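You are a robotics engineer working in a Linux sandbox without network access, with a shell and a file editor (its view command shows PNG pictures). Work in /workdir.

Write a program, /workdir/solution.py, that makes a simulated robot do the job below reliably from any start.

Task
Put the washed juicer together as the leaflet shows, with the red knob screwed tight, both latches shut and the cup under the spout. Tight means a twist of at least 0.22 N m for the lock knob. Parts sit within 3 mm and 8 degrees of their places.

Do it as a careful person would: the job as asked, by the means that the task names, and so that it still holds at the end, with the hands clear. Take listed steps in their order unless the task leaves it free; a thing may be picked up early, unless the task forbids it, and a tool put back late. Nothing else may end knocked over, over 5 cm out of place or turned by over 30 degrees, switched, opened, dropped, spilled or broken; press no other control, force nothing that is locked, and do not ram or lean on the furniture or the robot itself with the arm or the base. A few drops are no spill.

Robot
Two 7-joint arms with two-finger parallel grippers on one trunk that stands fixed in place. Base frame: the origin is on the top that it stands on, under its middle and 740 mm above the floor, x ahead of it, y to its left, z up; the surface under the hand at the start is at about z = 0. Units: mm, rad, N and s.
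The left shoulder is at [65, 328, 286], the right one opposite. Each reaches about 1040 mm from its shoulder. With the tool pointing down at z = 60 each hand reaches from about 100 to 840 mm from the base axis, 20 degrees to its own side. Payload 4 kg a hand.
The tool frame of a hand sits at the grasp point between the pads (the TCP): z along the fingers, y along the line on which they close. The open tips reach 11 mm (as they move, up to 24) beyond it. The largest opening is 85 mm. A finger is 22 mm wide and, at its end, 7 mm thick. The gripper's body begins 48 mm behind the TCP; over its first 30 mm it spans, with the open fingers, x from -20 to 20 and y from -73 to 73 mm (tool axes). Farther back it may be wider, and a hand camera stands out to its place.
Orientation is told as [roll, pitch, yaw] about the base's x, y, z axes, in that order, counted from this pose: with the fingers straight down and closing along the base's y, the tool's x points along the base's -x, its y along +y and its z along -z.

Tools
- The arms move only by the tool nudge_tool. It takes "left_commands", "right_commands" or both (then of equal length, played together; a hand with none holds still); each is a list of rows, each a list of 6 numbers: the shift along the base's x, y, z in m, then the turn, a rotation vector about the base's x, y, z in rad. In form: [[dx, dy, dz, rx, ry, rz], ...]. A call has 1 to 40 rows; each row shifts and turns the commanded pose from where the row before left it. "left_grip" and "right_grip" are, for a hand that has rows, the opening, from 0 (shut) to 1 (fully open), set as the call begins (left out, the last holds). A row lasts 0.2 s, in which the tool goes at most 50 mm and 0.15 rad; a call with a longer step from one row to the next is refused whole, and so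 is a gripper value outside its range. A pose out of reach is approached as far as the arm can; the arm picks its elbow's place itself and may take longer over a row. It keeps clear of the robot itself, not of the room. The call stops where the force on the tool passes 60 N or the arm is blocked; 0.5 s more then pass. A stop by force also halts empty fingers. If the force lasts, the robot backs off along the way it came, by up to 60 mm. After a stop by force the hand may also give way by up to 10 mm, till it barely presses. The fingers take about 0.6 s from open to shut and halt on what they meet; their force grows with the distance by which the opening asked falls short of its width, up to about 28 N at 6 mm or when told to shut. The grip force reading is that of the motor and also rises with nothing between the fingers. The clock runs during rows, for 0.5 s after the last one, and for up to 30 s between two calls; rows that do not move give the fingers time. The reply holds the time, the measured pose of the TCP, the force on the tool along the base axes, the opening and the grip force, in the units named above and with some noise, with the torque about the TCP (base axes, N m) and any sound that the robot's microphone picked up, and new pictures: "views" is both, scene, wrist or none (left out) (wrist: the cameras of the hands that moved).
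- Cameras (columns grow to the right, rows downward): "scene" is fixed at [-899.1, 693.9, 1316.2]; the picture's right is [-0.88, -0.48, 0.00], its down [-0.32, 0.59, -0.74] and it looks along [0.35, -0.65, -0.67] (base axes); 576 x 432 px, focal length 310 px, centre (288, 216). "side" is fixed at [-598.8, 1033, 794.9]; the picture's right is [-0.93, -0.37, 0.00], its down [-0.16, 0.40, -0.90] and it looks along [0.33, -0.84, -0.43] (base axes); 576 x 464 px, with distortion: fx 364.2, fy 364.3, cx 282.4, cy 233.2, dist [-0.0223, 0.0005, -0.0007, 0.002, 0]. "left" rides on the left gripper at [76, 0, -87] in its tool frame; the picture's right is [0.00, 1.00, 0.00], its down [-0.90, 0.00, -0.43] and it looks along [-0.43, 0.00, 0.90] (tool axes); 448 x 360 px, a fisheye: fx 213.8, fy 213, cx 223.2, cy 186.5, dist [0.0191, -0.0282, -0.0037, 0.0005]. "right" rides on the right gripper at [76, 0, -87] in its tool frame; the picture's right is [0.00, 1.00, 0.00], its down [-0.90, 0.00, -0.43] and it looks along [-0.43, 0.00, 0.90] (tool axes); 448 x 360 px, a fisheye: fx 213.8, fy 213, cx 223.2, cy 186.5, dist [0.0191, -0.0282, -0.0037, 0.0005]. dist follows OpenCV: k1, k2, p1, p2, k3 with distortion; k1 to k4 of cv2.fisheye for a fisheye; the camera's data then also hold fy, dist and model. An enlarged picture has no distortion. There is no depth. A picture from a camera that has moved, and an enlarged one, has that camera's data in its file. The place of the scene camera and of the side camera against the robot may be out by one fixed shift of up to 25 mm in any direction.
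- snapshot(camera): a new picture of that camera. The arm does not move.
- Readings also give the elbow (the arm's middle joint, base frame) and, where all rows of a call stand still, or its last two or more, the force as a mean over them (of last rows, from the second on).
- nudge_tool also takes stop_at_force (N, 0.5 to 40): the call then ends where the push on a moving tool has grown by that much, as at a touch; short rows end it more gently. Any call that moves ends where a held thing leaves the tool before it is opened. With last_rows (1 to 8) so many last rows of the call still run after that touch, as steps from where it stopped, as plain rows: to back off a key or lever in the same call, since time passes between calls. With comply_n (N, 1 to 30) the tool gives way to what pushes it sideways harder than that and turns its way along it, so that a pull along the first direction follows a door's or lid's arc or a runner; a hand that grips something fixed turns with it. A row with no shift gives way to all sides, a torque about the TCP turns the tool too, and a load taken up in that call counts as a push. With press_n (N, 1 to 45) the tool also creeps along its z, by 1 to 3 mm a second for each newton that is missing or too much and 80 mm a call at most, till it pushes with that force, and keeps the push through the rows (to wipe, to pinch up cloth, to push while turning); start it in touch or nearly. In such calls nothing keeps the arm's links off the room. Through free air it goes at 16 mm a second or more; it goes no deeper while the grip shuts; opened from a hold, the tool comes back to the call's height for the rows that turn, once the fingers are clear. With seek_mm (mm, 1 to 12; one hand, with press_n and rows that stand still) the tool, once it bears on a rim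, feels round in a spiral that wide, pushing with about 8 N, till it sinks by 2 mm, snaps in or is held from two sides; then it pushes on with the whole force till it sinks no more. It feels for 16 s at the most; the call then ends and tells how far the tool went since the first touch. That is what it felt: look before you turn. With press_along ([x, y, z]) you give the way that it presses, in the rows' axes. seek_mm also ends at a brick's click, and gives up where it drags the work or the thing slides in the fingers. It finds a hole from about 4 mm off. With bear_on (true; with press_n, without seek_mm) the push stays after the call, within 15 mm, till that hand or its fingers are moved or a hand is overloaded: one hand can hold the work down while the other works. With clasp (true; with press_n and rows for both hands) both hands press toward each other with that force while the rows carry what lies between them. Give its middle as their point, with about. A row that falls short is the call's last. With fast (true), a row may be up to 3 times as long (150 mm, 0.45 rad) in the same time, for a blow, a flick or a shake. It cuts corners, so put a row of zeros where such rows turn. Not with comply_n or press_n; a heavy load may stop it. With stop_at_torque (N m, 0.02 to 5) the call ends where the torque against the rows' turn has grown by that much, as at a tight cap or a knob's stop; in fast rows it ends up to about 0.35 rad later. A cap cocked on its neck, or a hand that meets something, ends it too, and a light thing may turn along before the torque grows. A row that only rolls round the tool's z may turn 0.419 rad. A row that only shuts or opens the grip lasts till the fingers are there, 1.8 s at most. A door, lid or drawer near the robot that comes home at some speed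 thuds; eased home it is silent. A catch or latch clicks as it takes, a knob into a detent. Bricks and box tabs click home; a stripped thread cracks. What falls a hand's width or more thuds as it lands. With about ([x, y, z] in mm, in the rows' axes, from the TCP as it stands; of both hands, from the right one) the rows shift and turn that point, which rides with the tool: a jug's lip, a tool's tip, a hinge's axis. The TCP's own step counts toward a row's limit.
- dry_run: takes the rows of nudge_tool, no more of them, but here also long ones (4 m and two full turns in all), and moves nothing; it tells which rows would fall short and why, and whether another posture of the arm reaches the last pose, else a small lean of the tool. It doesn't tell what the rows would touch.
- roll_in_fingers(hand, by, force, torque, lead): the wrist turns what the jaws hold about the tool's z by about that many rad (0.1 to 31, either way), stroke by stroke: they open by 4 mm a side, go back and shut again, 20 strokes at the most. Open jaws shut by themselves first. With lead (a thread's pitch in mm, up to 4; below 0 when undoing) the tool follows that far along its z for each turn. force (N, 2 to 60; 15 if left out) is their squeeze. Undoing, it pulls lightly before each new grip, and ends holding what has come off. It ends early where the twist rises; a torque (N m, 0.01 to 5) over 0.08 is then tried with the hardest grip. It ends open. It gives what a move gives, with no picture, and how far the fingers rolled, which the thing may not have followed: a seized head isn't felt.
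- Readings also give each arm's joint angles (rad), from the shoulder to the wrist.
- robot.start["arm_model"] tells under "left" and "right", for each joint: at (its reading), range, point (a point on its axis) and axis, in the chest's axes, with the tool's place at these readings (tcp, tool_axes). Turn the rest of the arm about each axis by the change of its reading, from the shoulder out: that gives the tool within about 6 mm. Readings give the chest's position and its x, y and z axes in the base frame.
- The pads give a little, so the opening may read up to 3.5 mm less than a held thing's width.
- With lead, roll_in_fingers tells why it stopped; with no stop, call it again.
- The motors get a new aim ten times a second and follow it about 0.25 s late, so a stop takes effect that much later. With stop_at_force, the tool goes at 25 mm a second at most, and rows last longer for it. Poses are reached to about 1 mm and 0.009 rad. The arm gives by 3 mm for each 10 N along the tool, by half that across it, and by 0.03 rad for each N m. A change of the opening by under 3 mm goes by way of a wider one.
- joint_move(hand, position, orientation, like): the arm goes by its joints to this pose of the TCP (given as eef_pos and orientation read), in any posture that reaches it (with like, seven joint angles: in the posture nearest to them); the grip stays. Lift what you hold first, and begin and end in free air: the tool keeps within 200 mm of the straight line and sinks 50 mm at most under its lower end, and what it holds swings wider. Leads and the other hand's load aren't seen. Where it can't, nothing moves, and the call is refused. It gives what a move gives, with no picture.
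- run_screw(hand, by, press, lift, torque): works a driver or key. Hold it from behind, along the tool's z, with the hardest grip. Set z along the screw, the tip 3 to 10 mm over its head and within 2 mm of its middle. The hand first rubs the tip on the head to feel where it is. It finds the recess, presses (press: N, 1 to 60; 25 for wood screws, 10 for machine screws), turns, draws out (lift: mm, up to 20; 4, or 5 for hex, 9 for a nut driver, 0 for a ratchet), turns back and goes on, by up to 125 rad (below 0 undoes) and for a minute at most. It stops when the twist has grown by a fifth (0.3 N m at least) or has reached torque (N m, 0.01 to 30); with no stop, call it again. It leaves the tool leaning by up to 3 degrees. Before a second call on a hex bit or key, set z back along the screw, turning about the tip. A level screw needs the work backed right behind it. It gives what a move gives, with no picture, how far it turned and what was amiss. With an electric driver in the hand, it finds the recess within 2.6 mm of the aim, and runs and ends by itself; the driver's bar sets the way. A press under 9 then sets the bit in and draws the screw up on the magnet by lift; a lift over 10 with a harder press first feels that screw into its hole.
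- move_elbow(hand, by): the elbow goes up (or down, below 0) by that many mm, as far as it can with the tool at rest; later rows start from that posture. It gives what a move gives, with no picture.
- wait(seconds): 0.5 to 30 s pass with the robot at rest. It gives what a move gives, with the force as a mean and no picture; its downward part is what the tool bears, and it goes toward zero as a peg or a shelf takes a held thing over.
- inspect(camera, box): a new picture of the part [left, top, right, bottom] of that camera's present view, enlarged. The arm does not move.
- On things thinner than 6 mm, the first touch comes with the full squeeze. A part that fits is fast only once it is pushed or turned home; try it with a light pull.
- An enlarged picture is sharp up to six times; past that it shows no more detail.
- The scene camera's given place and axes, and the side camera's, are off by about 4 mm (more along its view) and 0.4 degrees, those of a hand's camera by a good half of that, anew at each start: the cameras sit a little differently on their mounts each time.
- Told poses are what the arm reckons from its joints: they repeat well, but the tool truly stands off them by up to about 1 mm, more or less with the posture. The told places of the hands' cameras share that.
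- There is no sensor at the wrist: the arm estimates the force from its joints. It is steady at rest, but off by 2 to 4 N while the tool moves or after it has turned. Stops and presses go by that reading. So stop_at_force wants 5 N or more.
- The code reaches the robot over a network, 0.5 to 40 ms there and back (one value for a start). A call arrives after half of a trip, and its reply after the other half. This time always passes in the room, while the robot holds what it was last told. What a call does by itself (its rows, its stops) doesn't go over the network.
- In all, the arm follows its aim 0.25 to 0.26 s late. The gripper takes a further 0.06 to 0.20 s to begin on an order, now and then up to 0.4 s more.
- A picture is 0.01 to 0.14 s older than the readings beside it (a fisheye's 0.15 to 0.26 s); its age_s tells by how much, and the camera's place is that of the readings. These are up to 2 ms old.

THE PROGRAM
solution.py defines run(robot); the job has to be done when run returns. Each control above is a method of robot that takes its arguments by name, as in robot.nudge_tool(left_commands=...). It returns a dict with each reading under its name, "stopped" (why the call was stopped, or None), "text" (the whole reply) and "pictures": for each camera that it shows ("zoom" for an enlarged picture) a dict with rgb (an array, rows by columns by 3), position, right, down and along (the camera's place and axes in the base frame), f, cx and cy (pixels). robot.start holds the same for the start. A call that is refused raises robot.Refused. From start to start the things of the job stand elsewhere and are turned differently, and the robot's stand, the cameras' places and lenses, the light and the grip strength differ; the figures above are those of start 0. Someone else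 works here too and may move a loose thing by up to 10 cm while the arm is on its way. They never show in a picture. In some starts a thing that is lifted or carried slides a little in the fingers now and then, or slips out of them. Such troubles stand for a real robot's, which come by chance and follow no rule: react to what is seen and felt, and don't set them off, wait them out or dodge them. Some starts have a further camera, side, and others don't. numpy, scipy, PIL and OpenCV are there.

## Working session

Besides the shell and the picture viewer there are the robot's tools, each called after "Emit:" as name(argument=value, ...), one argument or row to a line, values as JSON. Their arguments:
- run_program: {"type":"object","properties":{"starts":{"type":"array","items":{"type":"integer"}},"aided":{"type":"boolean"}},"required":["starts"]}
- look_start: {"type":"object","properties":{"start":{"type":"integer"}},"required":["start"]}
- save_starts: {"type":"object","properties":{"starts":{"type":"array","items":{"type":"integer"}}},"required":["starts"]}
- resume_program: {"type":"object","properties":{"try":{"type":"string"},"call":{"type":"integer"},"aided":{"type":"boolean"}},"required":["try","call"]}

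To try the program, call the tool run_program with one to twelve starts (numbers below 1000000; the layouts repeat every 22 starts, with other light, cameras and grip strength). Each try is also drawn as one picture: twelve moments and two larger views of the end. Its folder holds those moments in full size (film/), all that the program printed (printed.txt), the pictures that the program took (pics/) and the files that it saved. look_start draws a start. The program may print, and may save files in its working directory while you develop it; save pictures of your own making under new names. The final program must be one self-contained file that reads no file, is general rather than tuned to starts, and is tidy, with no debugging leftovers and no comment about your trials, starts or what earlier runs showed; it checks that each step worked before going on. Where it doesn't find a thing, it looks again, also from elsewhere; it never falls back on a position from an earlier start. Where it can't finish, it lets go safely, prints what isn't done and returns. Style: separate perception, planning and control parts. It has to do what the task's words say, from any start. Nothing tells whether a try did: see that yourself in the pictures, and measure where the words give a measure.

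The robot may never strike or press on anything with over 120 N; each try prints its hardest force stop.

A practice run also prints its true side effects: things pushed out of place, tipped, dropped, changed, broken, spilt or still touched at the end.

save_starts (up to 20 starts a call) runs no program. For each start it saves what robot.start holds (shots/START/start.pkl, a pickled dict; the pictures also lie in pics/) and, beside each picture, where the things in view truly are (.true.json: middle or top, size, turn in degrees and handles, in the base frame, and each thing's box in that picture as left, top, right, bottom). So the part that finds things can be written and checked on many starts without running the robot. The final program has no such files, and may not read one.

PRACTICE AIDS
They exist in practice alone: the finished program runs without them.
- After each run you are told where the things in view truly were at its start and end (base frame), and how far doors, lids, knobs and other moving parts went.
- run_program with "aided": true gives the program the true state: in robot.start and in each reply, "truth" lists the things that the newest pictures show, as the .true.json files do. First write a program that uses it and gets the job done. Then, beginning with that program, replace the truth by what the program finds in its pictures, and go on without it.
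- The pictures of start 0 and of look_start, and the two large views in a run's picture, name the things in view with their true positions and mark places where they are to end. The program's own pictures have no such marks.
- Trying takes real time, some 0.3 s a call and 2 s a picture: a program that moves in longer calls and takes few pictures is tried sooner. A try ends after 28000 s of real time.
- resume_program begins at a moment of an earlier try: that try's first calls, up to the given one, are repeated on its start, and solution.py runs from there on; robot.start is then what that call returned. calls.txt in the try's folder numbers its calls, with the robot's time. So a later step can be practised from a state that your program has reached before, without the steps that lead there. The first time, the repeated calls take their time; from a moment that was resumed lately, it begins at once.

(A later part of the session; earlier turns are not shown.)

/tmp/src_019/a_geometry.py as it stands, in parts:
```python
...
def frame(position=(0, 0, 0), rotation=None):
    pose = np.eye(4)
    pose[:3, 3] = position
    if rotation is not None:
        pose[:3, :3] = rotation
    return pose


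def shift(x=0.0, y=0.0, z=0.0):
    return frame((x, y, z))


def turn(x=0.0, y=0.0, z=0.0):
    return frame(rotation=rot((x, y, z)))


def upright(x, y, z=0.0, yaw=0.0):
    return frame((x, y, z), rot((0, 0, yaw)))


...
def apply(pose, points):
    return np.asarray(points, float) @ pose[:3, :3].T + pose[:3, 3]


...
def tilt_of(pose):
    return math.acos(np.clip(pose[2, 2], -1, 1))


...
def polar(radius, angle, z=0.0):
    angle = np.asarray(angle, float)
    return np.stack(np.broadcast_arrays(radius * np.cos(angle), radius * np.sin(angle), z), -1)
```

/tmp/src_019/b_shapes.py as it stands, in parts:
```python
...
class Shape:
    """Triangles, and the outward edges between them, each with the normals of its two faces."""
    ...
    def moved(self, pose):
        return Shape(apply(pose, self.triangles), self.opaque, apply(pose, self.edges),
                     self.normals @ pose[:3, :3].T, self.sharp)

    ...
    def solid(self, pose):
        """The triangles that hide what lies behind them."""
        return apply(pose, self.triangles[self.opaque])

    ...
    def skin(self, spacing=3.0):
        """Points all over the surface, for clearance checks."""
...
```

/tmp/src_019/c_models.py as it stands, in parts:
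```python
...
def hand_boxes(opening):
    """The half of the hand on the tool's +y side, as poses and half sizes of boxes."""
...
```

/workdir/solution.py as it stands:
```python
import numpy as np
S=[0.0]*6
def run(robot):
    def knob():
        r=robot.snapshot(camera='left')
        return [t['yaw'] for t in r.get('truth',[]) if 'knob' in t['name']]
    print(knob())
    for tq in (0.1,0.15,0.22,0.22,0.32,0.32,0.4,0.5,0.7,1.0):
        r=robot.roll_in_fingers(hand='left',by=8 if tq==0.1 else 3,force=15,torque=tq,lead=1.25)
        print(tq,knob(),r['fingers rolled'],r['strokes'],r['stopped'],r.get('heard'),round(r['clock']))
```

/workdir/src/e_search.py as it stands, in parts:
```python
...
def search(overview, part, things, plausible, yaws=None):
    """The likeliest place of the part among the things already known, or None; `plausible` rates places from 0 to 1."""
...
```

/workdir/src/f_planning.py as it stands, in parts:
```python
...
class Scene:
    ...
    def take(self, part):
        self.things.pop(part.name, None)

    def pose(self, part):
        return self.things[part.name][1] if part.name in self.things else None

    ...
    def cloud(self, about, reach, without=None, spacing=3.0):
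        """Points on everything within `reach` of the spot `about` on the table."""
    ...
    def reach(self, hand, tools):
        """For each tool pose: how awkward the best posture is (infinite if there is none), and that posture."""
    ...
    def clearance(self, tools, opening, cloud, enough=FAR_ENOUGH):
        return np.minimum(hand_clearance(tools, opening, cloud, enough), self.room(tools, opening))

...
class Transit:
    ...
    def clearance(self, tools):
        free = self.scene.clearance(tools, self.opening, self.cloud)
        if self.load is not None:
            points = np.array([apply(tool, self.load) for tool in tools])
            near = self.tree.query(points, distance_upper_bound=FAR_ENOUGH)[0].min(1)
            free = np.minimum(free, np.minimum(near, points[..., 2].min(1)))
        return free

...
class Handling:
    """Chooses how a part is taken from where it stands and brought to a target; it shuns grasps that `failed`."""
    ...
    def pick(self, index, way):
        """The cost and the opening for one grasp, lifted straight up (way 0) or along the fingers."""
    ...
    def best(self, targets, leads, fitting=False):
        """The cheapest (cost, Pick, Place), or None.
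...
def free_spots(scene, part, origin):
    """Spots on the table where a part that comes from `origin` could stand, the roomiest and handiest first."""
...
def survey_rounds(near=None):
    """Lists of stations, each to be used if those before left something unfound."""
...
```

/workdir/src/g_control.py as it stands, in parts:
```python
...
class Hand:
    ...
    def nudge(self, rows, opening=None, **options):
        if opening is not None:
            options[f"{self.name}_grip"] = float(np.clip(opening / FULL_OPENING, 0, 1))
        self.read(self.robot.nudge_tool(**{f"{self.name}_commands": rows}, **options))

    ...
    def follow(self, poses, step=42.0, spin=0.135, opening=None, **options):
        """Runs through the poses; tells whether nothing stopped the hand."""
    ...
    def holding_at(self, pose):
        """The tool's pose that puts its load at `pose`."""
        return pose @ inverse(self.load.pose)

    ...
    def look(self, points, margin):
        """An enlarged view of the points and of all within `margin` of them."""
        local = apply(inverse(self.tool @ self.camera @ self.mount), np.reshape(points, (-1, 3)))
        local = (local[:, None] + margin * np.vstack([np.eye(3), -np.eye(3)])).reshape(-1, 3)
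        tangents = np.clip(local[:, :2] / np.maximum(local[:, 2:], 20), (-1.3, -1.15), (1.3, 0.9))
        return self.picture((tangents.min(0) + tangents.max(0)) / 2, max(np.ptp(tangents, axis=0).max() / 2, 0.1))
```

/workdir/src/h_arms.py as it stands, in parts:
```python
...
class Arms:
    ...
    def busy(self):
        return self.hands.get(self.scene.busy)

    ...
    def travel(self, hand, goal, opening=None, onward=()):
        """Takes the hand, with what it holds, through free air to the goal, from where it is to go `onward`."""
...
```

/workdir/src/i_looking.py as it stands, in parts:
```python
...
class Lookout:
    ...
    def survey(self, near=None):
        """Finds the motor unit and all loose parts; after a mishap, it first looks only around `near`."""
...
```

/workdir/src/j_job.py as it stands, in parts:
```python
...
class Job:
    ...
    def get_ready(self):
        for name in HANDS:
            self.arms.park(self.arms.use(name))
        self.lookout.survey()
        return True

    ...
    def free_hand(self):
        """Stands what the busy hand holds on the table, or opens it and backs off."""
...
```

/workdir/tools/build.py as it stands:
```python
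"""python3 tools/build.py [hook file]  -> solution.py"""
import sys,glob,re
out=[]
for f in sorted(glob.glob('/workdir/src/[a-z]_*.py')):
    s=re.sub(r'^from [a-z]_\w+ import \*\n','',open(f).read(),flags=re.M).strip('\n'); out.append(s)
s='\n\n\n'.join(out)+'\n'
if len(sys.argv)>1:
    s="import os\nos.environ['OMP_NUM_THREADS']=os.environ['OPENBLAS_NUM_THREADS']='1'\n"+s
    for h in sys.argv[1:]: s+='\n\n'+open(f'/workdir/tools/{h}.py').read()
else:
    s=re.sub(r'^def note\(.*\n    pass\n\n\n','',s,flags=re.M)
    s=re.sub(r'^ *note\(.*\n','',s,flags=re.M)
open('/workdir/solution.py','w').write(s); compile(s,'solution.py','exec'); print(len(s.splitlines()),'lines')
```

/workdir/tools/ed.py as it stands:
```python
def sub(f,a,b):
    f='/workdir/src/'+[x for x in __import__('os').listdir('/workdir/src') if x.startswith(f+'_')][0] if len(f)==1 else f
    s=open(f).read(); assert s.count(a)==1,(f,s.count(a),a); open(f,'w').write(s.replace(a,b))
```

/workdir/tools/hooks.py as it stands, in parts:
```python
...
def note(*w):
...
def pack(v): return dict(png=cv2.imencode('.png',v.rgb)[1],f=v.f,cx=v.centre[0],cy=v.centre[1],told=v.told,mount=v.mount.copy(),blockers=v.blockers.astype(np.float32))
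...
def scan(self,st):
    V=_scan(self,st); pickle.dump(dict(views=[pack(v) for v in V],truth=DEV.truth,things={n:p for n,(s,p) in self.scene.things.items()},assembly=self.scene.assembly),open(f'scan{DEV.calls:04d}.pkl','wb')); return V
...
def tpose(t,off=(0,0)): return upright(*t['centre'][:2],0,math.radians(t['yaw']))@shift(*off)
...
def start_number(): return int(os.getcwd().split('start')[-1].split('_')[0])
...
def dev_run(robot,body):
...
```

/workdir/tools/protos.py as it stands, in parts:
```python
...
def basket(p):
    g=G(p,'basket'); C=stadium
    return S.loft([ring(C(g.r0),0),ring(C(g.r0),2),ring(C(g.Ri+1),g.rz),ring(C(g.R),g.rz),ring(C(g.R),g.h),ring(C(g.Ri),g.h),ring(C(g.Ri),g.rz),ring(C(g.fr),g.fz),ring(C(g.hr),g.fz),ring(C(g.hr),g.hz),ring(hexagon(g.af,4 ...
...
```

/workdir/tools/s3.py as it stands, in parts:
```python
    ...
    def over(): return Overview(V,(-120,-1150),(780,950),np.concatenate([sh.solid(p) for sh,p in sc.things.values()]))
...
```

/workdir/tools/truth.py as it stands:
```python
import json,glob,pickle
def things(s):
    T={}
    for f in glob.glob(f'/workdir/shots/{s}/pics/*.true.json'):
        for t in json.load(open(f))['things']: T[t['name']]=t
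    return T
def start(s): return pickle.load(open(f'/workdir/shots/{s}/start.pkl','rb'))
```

```bash
cd /workdir; cat > tools/x3.py <<'E'
def drops(job):
    sc,lo,arms=job.scene,job.lookout,job.arms; rng=np.random.default_rng(start_number())
    job.get_ready(); done=[]
    for part in [PUSHER,CUP,DRAWER,KNOB,TIP,COUPLING,COLLAR,DISH,BASKET,KNOB,COVER,BOWL][::1]:
        if part in done: continue
        try:
            h=Handling(sc,part,sc.pose(part)); spots=free_spots(sc,part,sc.pose(part)[:3,3]); z=rng.uniform(90,250)
            spot=spots[rng.integers(min(2,len(spots)))]
            b=h.best([upright(*spot,z,a)@turn(*rng.normal(0,.12,2))@shift(*-part.middle[:2]) for a in ALL_ROUND[::2]],[(0.,[UP*5])])
            if b is None or not job.take(part,b[1]): note('skip',part); continue
            hand=arms.busy; v=polar(rng.uniform(20,48),rng.uniform(0,6.28)); tool=hand.holding_at(b[2].target)
            arms.travel(hand,shift(*-2.5*v)@tool); hand.load=None; done.append(part)
            hand.nudge([[*(v/1000),0,0,0]]*4,min(85,hand.width+30)); hand.nudge([STILL]*8)
            hand.robot.snapshot(camera=hand.name); hand.robot.snapshot(camera='scene')
            t=DEV.truth[TRUE_NAME[part.name][0]]; note('DROP',part,z,np.linalg.norm(v)*5,'moved',np.array(t['centre'][:2])-spot,t['centre'][2],'tilt',t['tilt'],'age',DEV.calls-t['call'])
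            sc.put(part,tpose(t,TRUE_NAME[part.name][1])); hand.follow([shift(z=60)@hand.tool])
        except Mishap as m:
            note('MISHAP',m)
            try: job.free_hand(); lo.survey(arms.busy.tool[:3,3])
            except (Mishap,Lost) as m: note('MISHAP',m)
            if sc.pose(part) is None: sc.put(part,tpose(DEV.truth[TRUE_NAME[part.name][0]]))
    lo.scan(survey_rounds()[0]); close=[]
    for part in done:
        t=DEV.truth[TRUE_NAME[part.name][0]]
        if t['tilt']<10: continue
        tools=np.array([frame((*t['centre'][:2],t['centre'][2]+100),rot(UP*a)@turn(y=l)[:3,:3]@TOOL_DOWN) for a in ALL_ROUND[::2] for l in(0,.5,-.5)])
        c,name,k=min((sc.reach(n,tools)[0][k]+(k%3>0)+100*(sc.clearance(tools[k:k+1],50,sc.cloud(tools[k,:3,3],250,spacing=8.))[0]<8),n,k) for n in HANDS for k in range(len(tools)))
        if c>50: continue
        try:
            hand=arms.use(name); arms.travel(hand,tools[k],60); hand.nudge([STILL])
            close.append((part.name,pack(lo.look(hand,t['centre'],part.radius+14)),dict(DEV.truth[TRUE_NAME[part.name][0]])))
        except Mishap as m: note('MISHAP',m)
    pickle.dump(close,open('close.pkl','wb'))
def run(robot): dev_run(robot,drops)
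E
python3 tools/build.py hooks x3
```

```text
2376 lines
```

Emit:
run_program(
  starts=[44,50,58,63,65],
  aided=true,
)

```text
start 44: the program ran to its end; ended at 636 s after 302 calls; force stops 0; side effects: none; picture: runs/020_start44/film.png
truly, at the start (base frame, mm): juicer motor unit middle [361.0, -184.0, 72.0], turned -89.0 degrees; pulp drawer middle [42.0, -518.0, 39.0], turned 139.0 degrees; juice bowl middle [404.0, -469.0, 23.0], turned -166.0 degrees; seal collar middle [138.0, 223.0, 8.0], turned -45.0 degrees; drive coupling middle [207.0, -19.0, 8.0], turned 67.0 degrees; mesh basket middle [594.0, -23.0, 19.0], turned 125.0 degrees; juicer cover middle [479.0, 240.0, 40.0], turned -73.0 degrees; feed dish middle [334.0, 30.0, 15.0], turned -94.0 degrees; food pusher middle [274.0, 183.0, 43.0], turned -34.0 degrees; spout tip middle [122.0, 119.0, 13.0], turned -122.0 degrees; tasting cup middle [174.0, -304.0, 40.0], turned -82.0 degrees; lock knob middle [509.0, -174.0, 11.0], turned -86.0 degrees; left lid latch middle [328.0, -40.0, 106.0], turned to 30.0 degrees (shut 0.0, open 30.0); right lid latch middle [331.0, -273.0, 106.0], turned to 30.0 degrees (shut 0.0, open 30.0); cane trough middle [500.0, 450.0, 12.0], turned -90.0 degrees; cane trough middle [395.0, 450.0, 12.0], turned -90.0 degrees
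truly, at the end (base frame, mm): juicer motor unit middle [361.0, -184.0, 72.0], turned -89.0 degrees; pulp drawer middle [556.0, 108.0, 40.0], turned 43.0 degrees; juice bowl middle [404.0, -469.0, 23.0], turned -166.0 degrees; seal collar middle [185.0, -84.0, 8.0], turned -75.0 degrees; drive coupling middle [138.0, -149.0, 8.0], turned -100.0 degrees; mesh basket middle [594.0, -23.0, 19.0], turned 125.0 degrees; juicer cover middle [479.0, 240.0, 40.0], turned -73.0 degrees; feed dish middle [335.0, 32.0, 15.0], turned -102.0 degrees; food pusher middle [335.0, 36.0, 34.0], turned -148.0 degrees; spout tip middle [505.0, 135.0, 17.0], turned 97.0 degrees; tasting cup middle [189.0, -229.0, 40.0], turned -76.0 degrees; lock knob middle [487.0, -156.0, 11.0], turned -82.0 degrees; left lid latch middle [328.0, -40.0, 106.0], turned to 30.0 degrees (shut 0.0, open 30.0); right lid latch middle [331.0, -273.0, 106.0], turned to 30.0 degrees (shut 0.0, open 30.0); juicer leaflet middle [646.0, -391.0, 133.0], turned -90.0 degrees; thumb nut middle [195.0, 653.0, 8.0], turned -90.0 degrees
truly, parts that move: left lid latch turns from 0 (shut) to 30 (open) degrees: 30 at the start, 30 to 30 on the way, 30 at the end; right lid latch turns from 0 (shut) to 30 (open) degrees: 30 at the start, 30 to 30 on the way, 30 at the end
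EXC TypeError("'NoneType' object is not subscriptable")
clock 636 real 983 cpu 197 mem 317

start 50: the program ran to its end; ended at 873 s after 430 calls; force stops 0; side effects: jw box on the floor; picture: runs/020_start50/film.png
truly, at the start (base frame, mm): juicer motor unit middle [365.0, -400.0, 72.0], turned -91.0 degrees; pulp drawer middle [91.0, -643.0, 39.0], turned -155.0 degrees; juice bowl middle [336.0, -677.0, 23.0], turned 75.0 degrees; seal collar middle [224.0, -165.0, 8.0], turned 110.0 degrees; drive coupling middle [164.0, -266.0, 8.0], turned 98.0 degrees; mesh basket middle [576.0, -136.0, 19.0], turned 67.0 degrees; juicer cover middle [387.0, 46.0, 40.0], turned 88.0 degrees; feed dish middle [366.0, -173.0, 15.0], turned 129.0 degrees; food pusher middle [151.0, 61.0, 43.0], turned 1.0 degrees; spout tip middle [529.0, -294.0, 13.0], turned -10.0 degrees; tasting cup middle [107.0, -442.0, 40.0], turned -52.0 degrees; lock knob middle [195.0, -420.0, 11.0], turned -5.0 degrees; right lid latch middle [331.0, -488.0, 106.0], turned to 30.0 degrees (shut 0.0, open 30.0); left lid latch middle [337.0, -255.0, 106.0], turned to 30.0 degrees (shut 0.0, open 30.0); juicer leaflet middle [632.0, -605.0, 133.0], turned -89.0 degrees
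truly, at the end (base frame, mm): juicer motor unit middle [365.0, -400.0, 72.0], turned -91.0 degrees; pulp drawer middle [-179.0, -960.0, -699.0], turned 37.0 degrees; juice bowl middle [336.0, -677.0, 23.0], turned 75.0 degrees; seal collar middle [428.0, -244.0, 8.0], turned -106.0 degrees; drive coupling middle [470.0, -176.0, 8.0], turned -173.0 degrees; mesh basket middle [577.0, -138.0, 19.0], turned 65.0 degrees; juicer cover middle [387.0, 46.0, 40.0], turned 88.0 degrees; feed dish middle [633.0, -312.0, 15.0], turned -82.0 degrees; food pusher middle [203.0, 31.0, 28.0], turned 44.0 degrees; spout tip middle [354.0, -283.0, 13.0], turned 178.0 degrees; tasting cup middle [704.0, -377.0, 28.0], turned -132.0 degrees; lock knob middle [399.0, -96.0, 11.0], turned 10.0 degrees; crank middle [249.0, 194.0, 13.0], turned -90.0 degrees; cane trough middle [395.0, 250.0, 12.0], turned -90.0 degrees; cane trough middle [500.0, 250.0, 12.0], turned -90.0 degrees; left lid latch middle [337.0, -255.0, 106.0], turned to 30.0 degrees (shut 0.0, open 30.0)
truly, parts that move: right lid latch turns from 0 (shut) to 30 (open) degrees: 30 at the start, 30 to 30 on the way, 30 at the end; left lid latch turns from 0 (shut) to 30 (open) degrees: 30 at the start, 30 to 30 on the way, 30 at the end
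EXC TypeError("'NoneType' object is not subscriptable")
clock 873 real 1356 cpu 256 mem 427

start 58: the program ran to its end; ended at 482 s after 222 calls; force stops 0; side effects: none; picture: runs/020_start58/film.png
truly, at the start (base frame, mm): juicer motor unit middle [379.0, -217.0, 72.0], turned -89.0 degrees; pulp drawer middle [83.0, -533.0, 39.0], turned 57.0 degrees; juice bowl middle [350.0, -475.0, 23.0], turned -87.0 degrees; seal collar middle [122.0, 121.0, 8.0], turned -79.0 degrees; drive coupling middle [90.0, -56.0, 8.0], turned 88.0 degrees; mesh basket middle [584.0, -4.0, 19.0], turned -108.0 degrees; juicer cover middle [401.0, 207.0, 40.0], turned -73.0 degrees; feed dish middle [359.0, 4.0, 15.0], turned -94.0 degrees; food pusher middle [217.0, 286.0, 43.0], turned 88.0 degrees; spout tip middle [248.0, 71.0, 13.0], turned 1.0 degrees; tasting cup middle [195.0, -140.0, 40.0], turned -83.0 degrees; lock knob middle [212.0, -347.0, 11.0], turned -69.0 degrees; right lid latch middle [349.0, -307.0, 106.0], turned to 30.0 degrees (shut 0.0, open 30.0); left lid latch middle [345.0, -74.0, 106.0], turned to 30.0 degrees (shut 0.0, open 30.0); juicer leaflet middle [647.0, -328.0, 133.0], turned -90.0 degrees; crank middle [250.0, 394.0, 13.0], turned -90.0 degrees
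truly, at the end (base frame, mm): juicer motor unit middle [379.0, -217.0, 72.0], turned -89.0 degrees; pulp drawer middle [168.0, -310.0, 39.0], turned 51.0 degrees; juice bowl middle [350.0, -475.0, 23.0], turned -87.0 degrees; seal collar middle [120.0, 121.0, 8.0], turned -80.0 degrees; drive coupling middle [90.0, -56.0, 8.0], turned 88.0 degrees; mesh basket middle [585.0, -4.0, 19.0], turned -108.0 degrees; juicer cover middle [401.0, 207.0, 40.0], turned -73.0 degrees; feed dish middle [358.0, 4.0, 15.0], turned -93.0 degrees; food pusher middle [597.0, -21.0, 44.0], turned 104.0 degrees; spout tip middle [248.0, 71.0, 13.0], turned 1.0 degrees; tasting cup middle [520.0, -74.0, 25.0], turned 107.0 degrees; lock knob middle [216.0, -352.0, 11.0], turned -62.0 degrees; left lid latch middle [345.0, -74.0, 106.0], turned to 30.0 degrees (shut 0.0, open 30.0); crank middle [250.0, 394.0, 13.0], turned -90.0 degrees; thumb nut middle [195.0, 653.0, 8.0], turned -90.0 degrees; bridge bar middle [195.0, 743.0, 8.0], turned 0.0 degrees
truly, parts that move: right lid latch turns from 0 (shut) to 30 (open) degrees: 30 at the start, 30 to 30 on the way, 30 at the end; left lid latch turns from 0 (shut) to 30 (open) degrees: 30 at the start, 30 to 30 on the way, 30 at the end
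EXC TypeError("'NoneType' object is not subscriptable")
clock 482 real 830 cpu 198 mem 417

start 63: the program ran to its end; ended at 648 s after 313 calls; force stops 0; side effects: none; picture: runs/020_start63/film.png
truly, at the start (base frame, mm): juicer motor unit middle [340.0, -330.0, 72.0], turned -96.0 degrees; pulp drawer middle [168.0, -619.0, 39.0], turned 137.0 degrees; juice bowl middle [372.0, -591.0, 23.0], turned -96.0 degrees; seal collar middle [78.0, -111.0, 8.0], turned 128.0 degrees; drive coupling middle [123.0, -215.0, 8.0], turned 1.0 degrees; mesh basket middle [581.0, -138.0, 19.0], turned 164.0 degrees; juicer cover middle [449.0, 127.0, 40.0], turned -83.0 degrees; feed dish middle [341.0, -106.0, 15.0], turned -132.0 degrees; food pusher middle [164.0, 22.0, 43.0], turned -66.0 degrees; spout tip middle [67.0, 115.0, 13.0], turned 144.0 degrees; tasting cup middle [128.0, -453.0, 40.0], turned 1.0 degrees; lock knob middle [515.0, -420.0, 11.0], turned -122.0 degrees; right lid latch middle [300.0, -415.0, 106.0], turned to 30.0 degrees (shut 0.0, open 30.0); left lid latch middle [323.0, -183.0, 106.0], turned to 30.0 degrees (shut 0.0, open 30.0); juicer leaflet middle [647.0, -450.0, 133.0], turned -90.0 degrees
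truly, at the end (base frame, mm): juicer motor unit middle [340.0, -330.0, 72.0], turned -96.0 degrees; pulp drawer middle [289.0, 183.0, 40.0], turned 148.0 degrees; juice bowl middle [372.0, -591.0, 23.0], turned -96.0 degrees; seal collar middle [265.0, -29.0, 8.0], turned -175.0 degrees; drive coupling middle [580.0, -137.0, 17.0], turned -65.0 degrees; mesh basket middle [581.0, -137.0, 19.0], turned 164.0 degrees; juicer cover middle [449.0, 127.0, 40.0], turned -83.0 degrees; feed dish middle [341.0, -106.0, 15.0], turned -132.0 degrees; food pusher middle [416.0, -61.0, 27.0], turned 179.0 degrees; spout tip middle [119.0, -354.0, 13.0], turned 109.0 degrees; tasting cup middle [320.0, 47.0, 25.0], turned -27.0 degrees; lock knob middle [396.0, -208.0, 14.0], turned 19.0 degrees; left lid latch middle [323.0, -183.0, 106.0], turned to 30.0 degrees (shut 0.0, open 30.0); juicer leaflet middle [647.0, -450.0, 133.0], turned -90.0 degrees; bridge bar middle [195.0, 643.0, 8.0], turned 0.0 degrees; right lid latch middle [300.0, -415.0, 106.0], turned to 30.0 degrees (shut 0.0, open 30.0)
truly, parts that move: right lid latch turns from 0 (shut) to 30 (open) degrees: 30 at the start, 30 to 30 on the way, 30 at the end; left lid latch turns from 0 (shut) to 30 (open) degrees: 30 at the start, 30 to 30 on the way, 30 at the end
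EXC TypeError("'NoneType' object is not subscriptable")
clock 648 real 1055 cpu 207 mem 419

start 65: the program ran to its end; ended at 633 s after 318 calls; force stops 0; side effects: none; picture: runs/020_start65/film.png
truly, at the start (base frame, mm): juicer motor unit middle [395.0, -686.0, 72.0], turned -98.0 degrees; pulp drawer middle [129.0, -1021.0, 39.0], turned -160.0 degrees; juice bowl middle [422.0, -965.0, 23.0], turned -90.0 degrees; seal collar middle [193.0, -389.0, 8.0], turned 69.0 degrees; drive coupling middle [210.0, -558.0, 8.0], turned 83.0 degrees; mesh basket middle [391.0, -466.0, 19.0], turned -7.0 degrees; juicer cover middle [399.0, -289.0, 40.0], turned -79.0 degrees; feed dish middle [167.0, -702.0, 15.0], turned 44.0 degrees; food pusher middle [84.0, -514.0, 43.0], turned 85.0 degrees; spout tip middle [177.0, -321.0, 13.0], turned -16.0 degrees; tasting cup middle [233.0, -887.0, 40.0], turned -147.0 degrees; lock knob middle [154.0, -820.0, 11.0], turned -149.0 degrees; cane trough middle [395.0, -50.0, 12.0], turned -90.0 degrees; crank middle [250.0, -106.0, 13.0], turned -90.0 degrees; right lid latch middle [352.0, -770.0, 106.0], turned to 30.0 degrees (shut 0.0, open 30.0); cane trough middle [500.0, -50.0, 12.0], turned -90.0 degrees
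truly, at the end (base frame, mm): juicer motor unit middle [395.0, -686.0, 72.0], turned -98.0 degrees; pulp drawer middle [534.0, -469.0, 40.0], turned -45.0 degrees; juice bowl middle [422.0, -965.0, 23.0], turned -90.0 degrees; seal collar middle [571.0, -556.0, 8.0], turned 85.0 degrees; drive coupling middle [483.0, -584.0, 8.0], turned -44.0 degrees; mesh basket middle [388.0, -466.0, 19.0], turned -6.0 degrees; juicer cover middle [399.0, -289.0, 40.0], turned -79.0 degrees; feed dish middle [114.0, -738.0, 15.0], turned 86.0 degrees; food pusher middle [563.0, -366.0, 27.0], turned 152.0 degrees; spout tip middle [549.0, -141.0, 13.0], turned -36.0 degrees; tasting cup middle [684.0, -651.0, 28.0], turned 178.0 degrees; lock knob middle [58.0, -832.0, 11.0], turned -155.0 degrees; left lid latch middle [383.0, -539.0, 106.0], turned to 30.0 degrees (shut 0.0, open 30.0); cane trough middle [395.0, -50.0, 12.0], turned -90.0 degrees; cane trough middle [500.0, -50.0, 12.0], turned -90.0 degrees; crank middle [250.0, -106.0, 13.0], turned -90.0 degrees
truly, parts that move: right lid latch turns from 0 (shut) to 30 (open) degrees: 30 at the start, 30 to 30 on the way, 30 at the end; left lid latch turns from 0 (shut) to 30 (open) degrees: 30 at the start, 30 to 30 on the way, 30 at the end
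EXC TypeError("'NoneType' object is not subscriptable")
clock 633 real 1051 cpu 232 mem 419
```

```bash
cd /workdir; for s in 44 50 58 63 65; do echo == $s; grep "DROP\|MISHAP\|skip\|GIVING" runs/020_start$s/log.txt | cut -c1-150; done; grep -A12 Traceback runs/020_start44/log.txt | cut -c1-160
```

```text
== 44
[67 t145 c67] DROP pusher 109.610 236.802 moved [  50. -129.] 34.000 tilt 97 age 0
[88 t188 c74] MISHAP the cup is not where it was
[118 t243 c81] DROP pulp drawer 151.300 194.806 moved [76. 49.] 40.000 tilt 90 age 0
[136 t266 c85] DROP lock knob 202.181 125.692 moved [-38. -36.] 11.000 tilt 0 age 0
[152 t290 c89] DROP spout tip 105.797 221.586 moved [ 40. 135.] 17.000 tilt 90 age 0
[169 t310 c91] DROP coupling 203.312 100.810 moved [ -72. -119.] 8.000 tilt 180 age 0
[184 t331 c94] DROP seal collar 162.842 165.577 moved [-25. -54.] 8.000 tilt 0 age 0
[188 t375 c127] MISHAP the pusher is not where it was
[299 t605 c191] MISHAP not found: pusher
    if b is None or not job.take(part,b[1]): note('skip',part); continue
== 50
[60 t124 c60] MISHAP the pusher slipped out of the fingers
[171 t345 c119] MISHAP not found: pusher
[187 t391 c124] DROP cup 213.479 169.905 moved [ 229. -285.] 27.000 tilt 88 age 0
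[205 t416 c127] DROP pulp drawer 227.144 126.121 moved [-374. -150.] -699.000 tilt 90 age 0
[223 t442 c131] DROP lock knob 217.898 184.746 moved [-66.  -6.] 11.000 tilt 0 age 0
[239 t462 c134] DROP spout tip 123.816 135.155 moved [-126.  -43.] 13.000 tilt 0 age 0
[271 t516 c140] DROP coupling 113.434 146.764 moved [-10.  64.] 8.000 tilt 0 age 0
[292 t551 c143] DROP seal collar 130.171 179.560 moved [-97.  26.] 8.000 tilt 180 age 0
[311 t585 c146] DROP feed dish 238.568 227.508 moved [ 78. -27.] 15.000 tilt 180 age 0
[315 t599 c152] MISHAP the feed dish is not where it was
[427 t837 c256] MISHAP not found: pulp drawer, feed dish, pusher
    if b is None or not job.take(part,b[1]): note('skip',part); continue
== 58
[67 t136 c72] DROP pusher 139.442 121.562 moved [132. -96.] 44.000 tilt 119 age 0
[85 t160 c77] DROP cup 95.824 110.118 moved [ 55. -14.] 25.000 tilt 86 age 0
[105 t192 c80] DROP pulp drawer 248.314 126.463 moved [ -27. -535.] 39.000 tilt 180 age 0
[110 t206 c85] MISHAP the pulp drawer is not where it was
[219 t445 c197] MISHAP not found: pulp drawer, cup, pusher
    if b is None or not job.take(part,b[1]): note('skip',part); continue
== 63
[65 t136 c67] DROP pusher 179.613 158.758 moved [116. -76.] 27.000 tilt 82 age 0
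[84 t165 c72] DROP cup 217.327 149.684 moved [20. 32.] 25.000 tilt 86 age 0
[101 t195 c76] DROP pulp drawer 215.891 103.756 moved [94. 18.] 40.000 tilt 90 age 0
[119 t220 c80] DROP lock knob 155.914 122.267 moved [-54. -28.] 14.000 tilt 90 age 0
[135 t247 c83] DROP spout tip 140.980 238.977 moved [-106. -309.] 13.000 tilt 0 age 0
[181 t335 c92] DROP coupling 95.865 224.036 moved [  55. -122.] 17.000 tilt 152 age 0
[196 t356 c95] DROP seal collar 228.318 140.336 moved [40. 16.] 8.000 tilt 0 age 0
[200 t368 c100] MISHAP the cup is not where it was
[310 t611 c200] MISHAP not found: cup, coupling, pusher
    if b is None or not job.take(part,b[1]): note('skip',part); continue
== 65
[68 t131 c64] DROP pusher 97.583 121.139 moved [-46.  23.] 28.000 tilt 82 age 0
[86 t161 c71] DROP cup 117.561 101.350 moved [  97. -101.] 27.000 tilt 83 age 0
[104 t186 c73] DROP pulp drawer 238.750 159.665 moved [-65.  62.] 56.000 tilt 128 age 0
[121 t210 c77] DROP lock knob 157.361 159.185 moved [-62.   8.] 11.000 tilt 0 age 0
[140 t241 c80] DROP spout tip 187.890 144.861 moved [-21.  54.] 13.000 tilt 90 age 0
[159 t275 c83] DROP coupling 204.560 183.833 moved [-72. -14.] 8.000 tilt 180 age 0
[183 t305 c87] DROP seal collar 90.554 152.728 moved [-14.  -1.] 8.000 tilt 180 age 0
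[201 t329 c92] DROP feed dish 239.395 107.536 moved [-21. -63.] 15.000 tilt 0 age 0
[206 t347 c101] MISHAP the pulp drawer is not where it was
[316 t596 c232] MISHAP not found: pulp drawer, cup, coupling, pusher
    if b is None or not job.take(part,b[1]): note('skip',part); continue
Traceback (most recent call last):
  File "solution.py", line 2335, in dev_run
    DEV.job=job=Job(robot); body(job)
                            ~~~~^^^^^
  File "solution.py", line 2352, in drops
    if b is None or not job.take(part,b[1]): note('skip',part); continue
                        ~~~~~~~~^^^^^^^^^^^
  File "solution.py", line 2007, in take
    lookout.look_round(hand, part)
    ~~~~~~~~~~~~~~~~~~^^^^^^^^^^^^
  File "solution.py", line 1890, in look_round
    if other is not part and gap(scene.pose(other), scene.pose(part))[0] < 170 + other.radius]
                             ~~~^^^^^^^^^^^^^^^^^^^^^^^^^^^^^^^^^^^^^
```

```bash
cd /workdir; cat > /tmp/sl.py <<'E'
import glob,re,numpy as np
for f in sorted(glob.glob('runs/0[12]*/log.txt')):
    out=[];n=0;last=None
    for l in open(f):
        if re.search(r'\] shut \d',l): n+=1; last=None
        if 'left the tool' in l: out.append(f'OUT@{n}')
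        m=re.search(r'\] load (.*?) #.* s([\d.]+) .*slid \[(.*?)\] \[(.*?)\]',l)
        if m:
            v=np.array(m[3].split(),float); a=np.array(m[4].split(),float)
            ref=(np.zeros(3),np.zeros(3)) if last is None else last
            if float(m[2])>.45 and (np.linalg.norm(v-ref[0])>2.5 or np.linalg.norm(a-ref[1])>4): out.append(f"{m[1].split()[-1]}{'' if last is None else '*'} {np.round(v-ref[0]).astype(int).tolist()}{np.round(a-ref[1]).astype(int).tolist()}".replace(', ',','))
            last=(v,a)
    if n: print(f.split('/')[1],n,'; '.join(out)[:330])
E
python3 /tmp/sl.py; grep -B5 -A1 "left the tool" runs/020_start50/log.txt | cut -c1-210; grep "left the tool" runs/020_start50/log.txt runs/015_start33/log.txt | sed 's/.*{.stopped/stopped/' | cut -c1-300
```

```text
011_start14 11 
011_start19 3 OUT@3
014_start0 16 drawer* [-3,0,1][0,1,0]; knob [0,1,0][1,0,-8]; knob [-2,1,0][1,-1,-4]
014_start19 15 tip* [3,0,-1][2,-7,2]; tip* [-4,-1,1][-2,7,-1]; knob* [0,0,-3][0,0,0]; knob* [1,0,-3][0,-2,0]; knob* [0,1,0][0,-1,7]; knob* [0,0,-3][-1,0,0]
015_start22 7 
015_start23 13 bowl [1,1,-1][0,0,-5]; pusher* [3,0,-3][0,-2,0]; pusher* [-2,0,3][-1,0,0]; pusher* [-3,0,3][-1,5,0]; pusher* [2,0,-3][1,-2,0]
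015_start25 13 tip* [0,0,1][0,-5,0]
015_start30 14 drawer [-2,0,2][0,-1,0]; drawer* [1,0,-2][0,0,0]; cup [0,0,0][-2,0,8]; basket [-1,3,3][2,-1,-1]; basket* [2,0,-3][0,1,0]; pusher [-2,0,3][0,0,-1]; pusher [2,0,-2][0,-2,0]
015_start32 3 drawer* [-3,0,0][0,1,0]
015_start33 11 coupling [2,0,4][0,-2,0]; OUT@11
015_start35 1 
015_start36 12 OUT@2; cup* [11,0,11][0,4,0]; collar* [4,0,1][0,-12,-1]
015_start40 1 
015_start43 2 
020_start44 6 
020_start50 8 OUT@1
020_start58 3 
020_start63 7 
020_start65 8 pusher [1,0,-3][0,-2,0]; tip [-2,2,2][-1,1,-1]
      . 56 t117.7 nudge_tool {'right_commands': '1rows sum[0.81, 0.17, 0.64, 0.0, -0.0, 0.0]'} p[152.8  61.2 126.2] F[-0.1 -6.6  1.5] T[1.01 0.15 0.13] w51.8/0.1 q[ 1.31  0.45 -0.04  1.93  0.02  0.75 -0.31] {"r
      . 57 t120.0 nudge_tool {'right_commands': '9rows sum[-0.29, 0.27, -38.86, -0.01, 0.0, -0.0]', 'stop_at_force': 10} p[153.   61.7  86.5] F[ 1.1 -1.  -1. ] T[0.11 0.06 0.1 ] w51.8/0.0 q[ 1.31  0.54 -0.03  1
      . 58 t120.8 nudge_tool {'right_commands': '1rows sum[-0.49, -0.23, 0.84, 0.0, -0.0, -0.0]', 'stop_at_force': 10} p[151.9  61.9  87.5] F[-0.2 -1.3 -0.3] T[0.16 0.05 0.  ] w51.8/0.0 q[ 1.31  0.53 -0.03  1.9
      . 59 t121.9 nudge_tool {'right_commands': '1rows sum[0.0, 0.0, 0.0, 0.0, 0.0, 0.0]', 'right_grip': 0.0} p[151.6  61.5  87.5] F[-0.7 -1.2 -0.1] T[ 0.11 -0.1  -0.14] w28.2/25.6 q[ 1.32  0.53 -0.03  1.96  0.
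[59 t122 c60] shut 28.200 28 25.600
      . 60 t124.0 nudge_tool {'right_commands': '7rows sum[0.91, -0.03, 94.84, 0.0, 0.01, 0.0]'} p[152.5  61.3 179. ] F[ 0.8  0.7 -0.1] T[-0.14  0.09 -0.14] w0.0/20.8 q[ 1.3   0.37 -0.05  1.85  0.02  0.92 -0.31
[60 t124 c60] MISHAP the pusher slipped out of the fingers
stopped': 'stopped in row 7 (right hand): the held thing left the tool; the commanded pose is now the measured one', "right joints allow a turn about the tool's z of": [3.491, -4.538], 'stopped in row 7 (right hand)': 'the held thing left the tool; the commanded pose is now the measured one'}
stopped': 'stopped (right hand): the held thing left the tool; the commanded pose is now the measured one', 'heard': 'thud', 'stopped (right hand)': 'the held thing left the tool; the commanded pose is now the measured one'}
```

View /workdir/runs/020_start63/film.png

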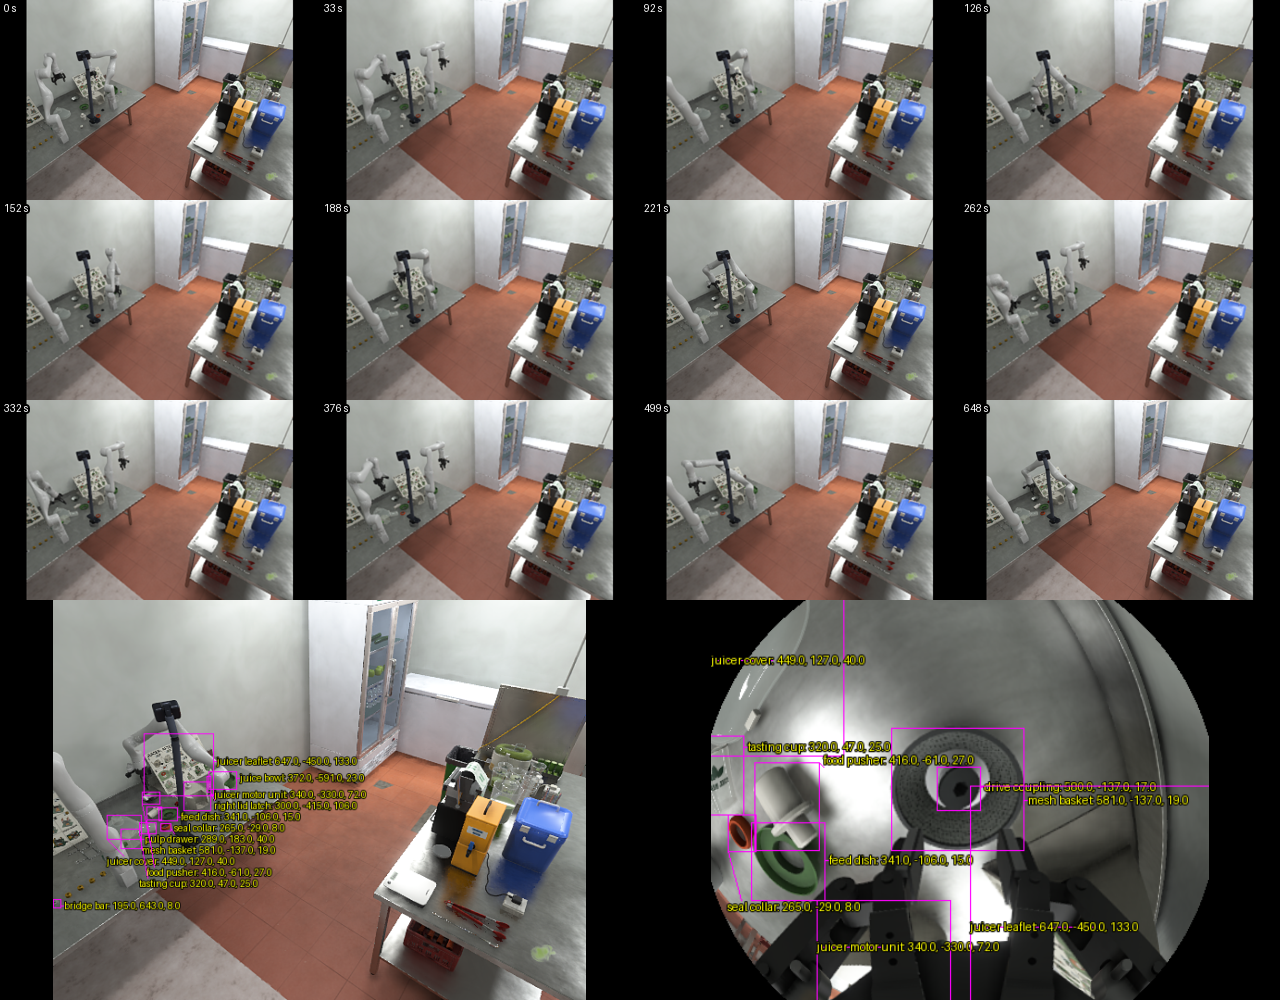

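```bash
cd /workdir
cat > /tmp/e3.py <<'E'
import sys; sys.path.insert(0,'/workdir/tools')
from ed import sub
sub('c','''@functools.lru_cache(maxsize=None)
def finger_triangles(opening):
    """What the hand hides from its own camera, in the tool's frame."""
    poses, sizes = hand_boxes(opening)
    cube = Shape.box((-1, 1), (-1, 1), (-1, 1)).triangles
    half = np.concatenate([apply(pose, cube * (size + 0.8)) for pose, size in zip(poses[:8], sizes[:8])])
    return np.concatenate([half, half[:, ::-1] * (1, -1, 1)])
''','''@functools.lru_cache(maxsize=None)
def hand_shape(opening, boxes=None, margin=0.0):
    """The hand in the tool's frame, or only so many of its boxes from the fingertips on."""
    mirror = np.diag([1.0, -1, 1, 1])
    return functools.reduce(Shape.__add__, (Shape.box(*np.outer(size + margin, (-1, 1))).moved(side @ pose @ side)
                                            for pose, size in list(zip(*hand_boxes(opening)))[:boxes]
                                            for side in (np.eye(4), mirror)))
''')
sub('g','apply(self.tool, finger_triangles(round(min(self.width, FULL_OPENING))))','hand_shape(round(min(self.width, FULL_OPENING)), 8, 0.8).solid(self.tool)')
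sub('c','''GREY, GREEN, RED''','''def waist(height, width, bite, angles=ALL_ROUND[:12]):
    """Ways to pinch a round part across its axis, each as a centre, a closing line, a width and a bite."""
    return [((0, 0, height), polar(1, a), width, bite) for a in angles]


Rest = collections.namedtuple("Rest", "pose shape period")


def fallen_rests(shape, period, headings):
    """The ways in which a shape can lie on the table once it has tipped over towards one of the headings."""
    weight, rests = shape.skin(8.0).mean(0), []
    for heading in headings:
        tilts = rot(np.outer(np.radians(np.arange(200)), polar(1, heading + math.pi / 2)))
        height = ((weight - shape.triangles.reshape(-1, 3)) @ tilts[:, 2].T).max(0)
        for k in range(40, 181 if heading == headings[0] else 170):
            if height[k] == height[k - 15:k + 16].min() < min(height[k - 15:k].max(), height[k:k + 16].max()) - 0.5:
                pose = frame(UP * height[k], tilts[k]) @ shift(*-weight)
                rests.append(Rest(pose, shape.moved(pose), period if k == 180 else 2 * math.pi))
    return rests


GREY, GREEN, RED''')
E
python3 /tmp/e3.py; cd tools; cat > t1.py <<'E'
from common import *
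np.set_printoptions(precision=1,suppress=True)
for p in PARTS:
    H=[0] if p.period<2 else [math.pi/2,0,math.pi,-math.pi/2]
    print(p.name,p.shape.skin(8.).mean(0),[(round(math.degrees(tilt_of(r.pose))),np.round(r.pose[2,:3],1).tolist(),round(apply(r.pose,p.middle)[2],1)) for r in fallen_rests(p.shape,p.period,H)])
E
python3 t1.py; cat sv.py; ls ../runs/020*/scan*
```

```text
pulp drawer [ 0.1 -3.7 35.1] [(90, [-0.0, -1.0, 0.0], np.float64(45.0)), (180, [-0.0, -0.0, -1.0], np.float64(39.0)), (90, [-1.0, 0.0, 0.0], np.float64(39.8)), (90, [1.0, -0.0, 0.0], np.float64(39.8)), (58, [0.0, 0.8, 0.5], np.float64(36.9)), (138, [0.0, 0.7, -0.7], np.float64(41.7))]
cup [ 0.1  0.6 42.4] [(85, [-1.0, 0.0, 0.1], np.float64(26.5)), (180, [-0.0, 0.0, -1.0], np.float64(40.3))]
bowl [  2.9 -33.2  15.7] [(180, [-0.0, -0.0, -1.0], np.float64(22.5))]
spout tip [ 0.1  0.2 10.6] [(90, [-0.0, -1.0, 0.0], np.float64(12.5)), (180, [-0.0, -0.0, -1.0], np.float64(12.6)), (90, [-1.0, 0.0, 0.0], np.float64(16.5)), (90, [1.0, -0.0, 0.0], np.float64(16.5)), (90, [0.0, 1.0, 0.0], np.float64(12.5))]
seal collar [0.  0.2 6.2] [(180, [-0.0, 0.0, -1.0], np.float64(7.5))]
coupling [0.  0.4 7.3] [(180, [-0.0, 0.0, -1.0], np.float64(8.0))]
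basket [-0.   0.1 20.5] [(180, [-0.0, 0.0, -1.0], np.float64(19.0))]
lock knob [ 0.2  0.5 10.6] [(90, [-1.0, 0.0, 0.0], np.float64(14.0)), (180, [-0.0, 0.0, -1.0], np.float64(11.0))]
cover [ -0.1 -33.9  23.5] [(130, [-0.8, 0.0, -0.6], np.float64(46.2)), (130, [0.8, -0.0, -0.6], np.float64(46.2)), (160, [0.0, 0.3, -0.9], np.float64(33.0))]
feed dish [ 0.   0.1 16.6] [(180, [-0.0, 0.0, -1.0], np.float64(15.0))]
pusher [ 0.1  0.4 38. ] [(83, [-1.0, 0.0, 0.1], np.float64(27.1)), (180, [-0.0, 0.0, -1.0], np.float64(43.0))]
from common import *
import pickle,time,glob,sys
from tile import tile
cv2.setNumThreads(1); np.set_printoptions(precision=2,suppress=True,linewidth=200)
def unpack(d):
    return View(dict(rgb=cv2.imdecode(d['png'],1),f=d['f'],cx=d['cx'],cy=d['cy'],position=d['told'][:3,3],right=d['told'][:3,0],down=d['told'][:3,1],along=d['told'][:3,2]),d['mount'],d['blockers'])
def load(s):
    D=pickle.load(open(sorted(glob.glob(f'/workdir/runs/*_start{s}/survey.pkl'))[-1],'rb')); st=tr.start(s%22)
    return [unpack(d) for d in D['views']],{h:Arm(st,h) for h in HANDS},{**tr.things(s%22),**D['truth']}
if __name__=='__main__':
    V,_,T=load(int(sys.argv[1])); print([round(v.f) for v in V])
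    tile([(v.rgb*(1-0.4*v.covered(v.blockers)[...,None])).astype(np.uint8) for v in V[0::2]+V[1::2]],'/workdir/view/a.png',7,0.62)
../runs/020_start44/scan0037.pkl
../runs/020_start44/scan0102.pkl
../runs/020_start44/scan0201.pkl
../runs/020_start44/scan0237.pkl
../runs/020_start44/scan0273.pkl
../runs/020_start44/scan0299.pkl
../runs/020_start50/scan0037.pkl
../runs/020_start50/scan0073.pkl
../runs/020_start50/scan0109.pkl
../runs/020_start50/scan0145.pkl
../runs/020_start50/scan0171.pkl
../runs/020_start50/scan0330.pkl
../runs/020_start50/scan0365.pkl
../runs/020_start50/scan0401.pkl
../runs/020_start50/scan0427.pkl
../runs/020_start58/scan0036.pkl
../runs/020_start58/scan0122.pkl
../runs/020_start58/scan0157.pkl
../runs/020_start58/scan0193.pkl
../runs/020_start58/scan0219.pkl
../runs/020_start63/scan0037.pkl
../runs/020_start63/scan0212.pkl
../runs/020_start63/scan0248.pkl
../runs/020_start63/scan0284.pkl
../runs/020_start63/scan0310.pkl
../runs/020_start65/scan0037.pkl
../runs/020_start65/scan0218.pkl
../runs/020_start65/scan0254.pkl
../runs/020_start65/scan0290.pkl
../runs/020_start65/scan0316.pkl
```

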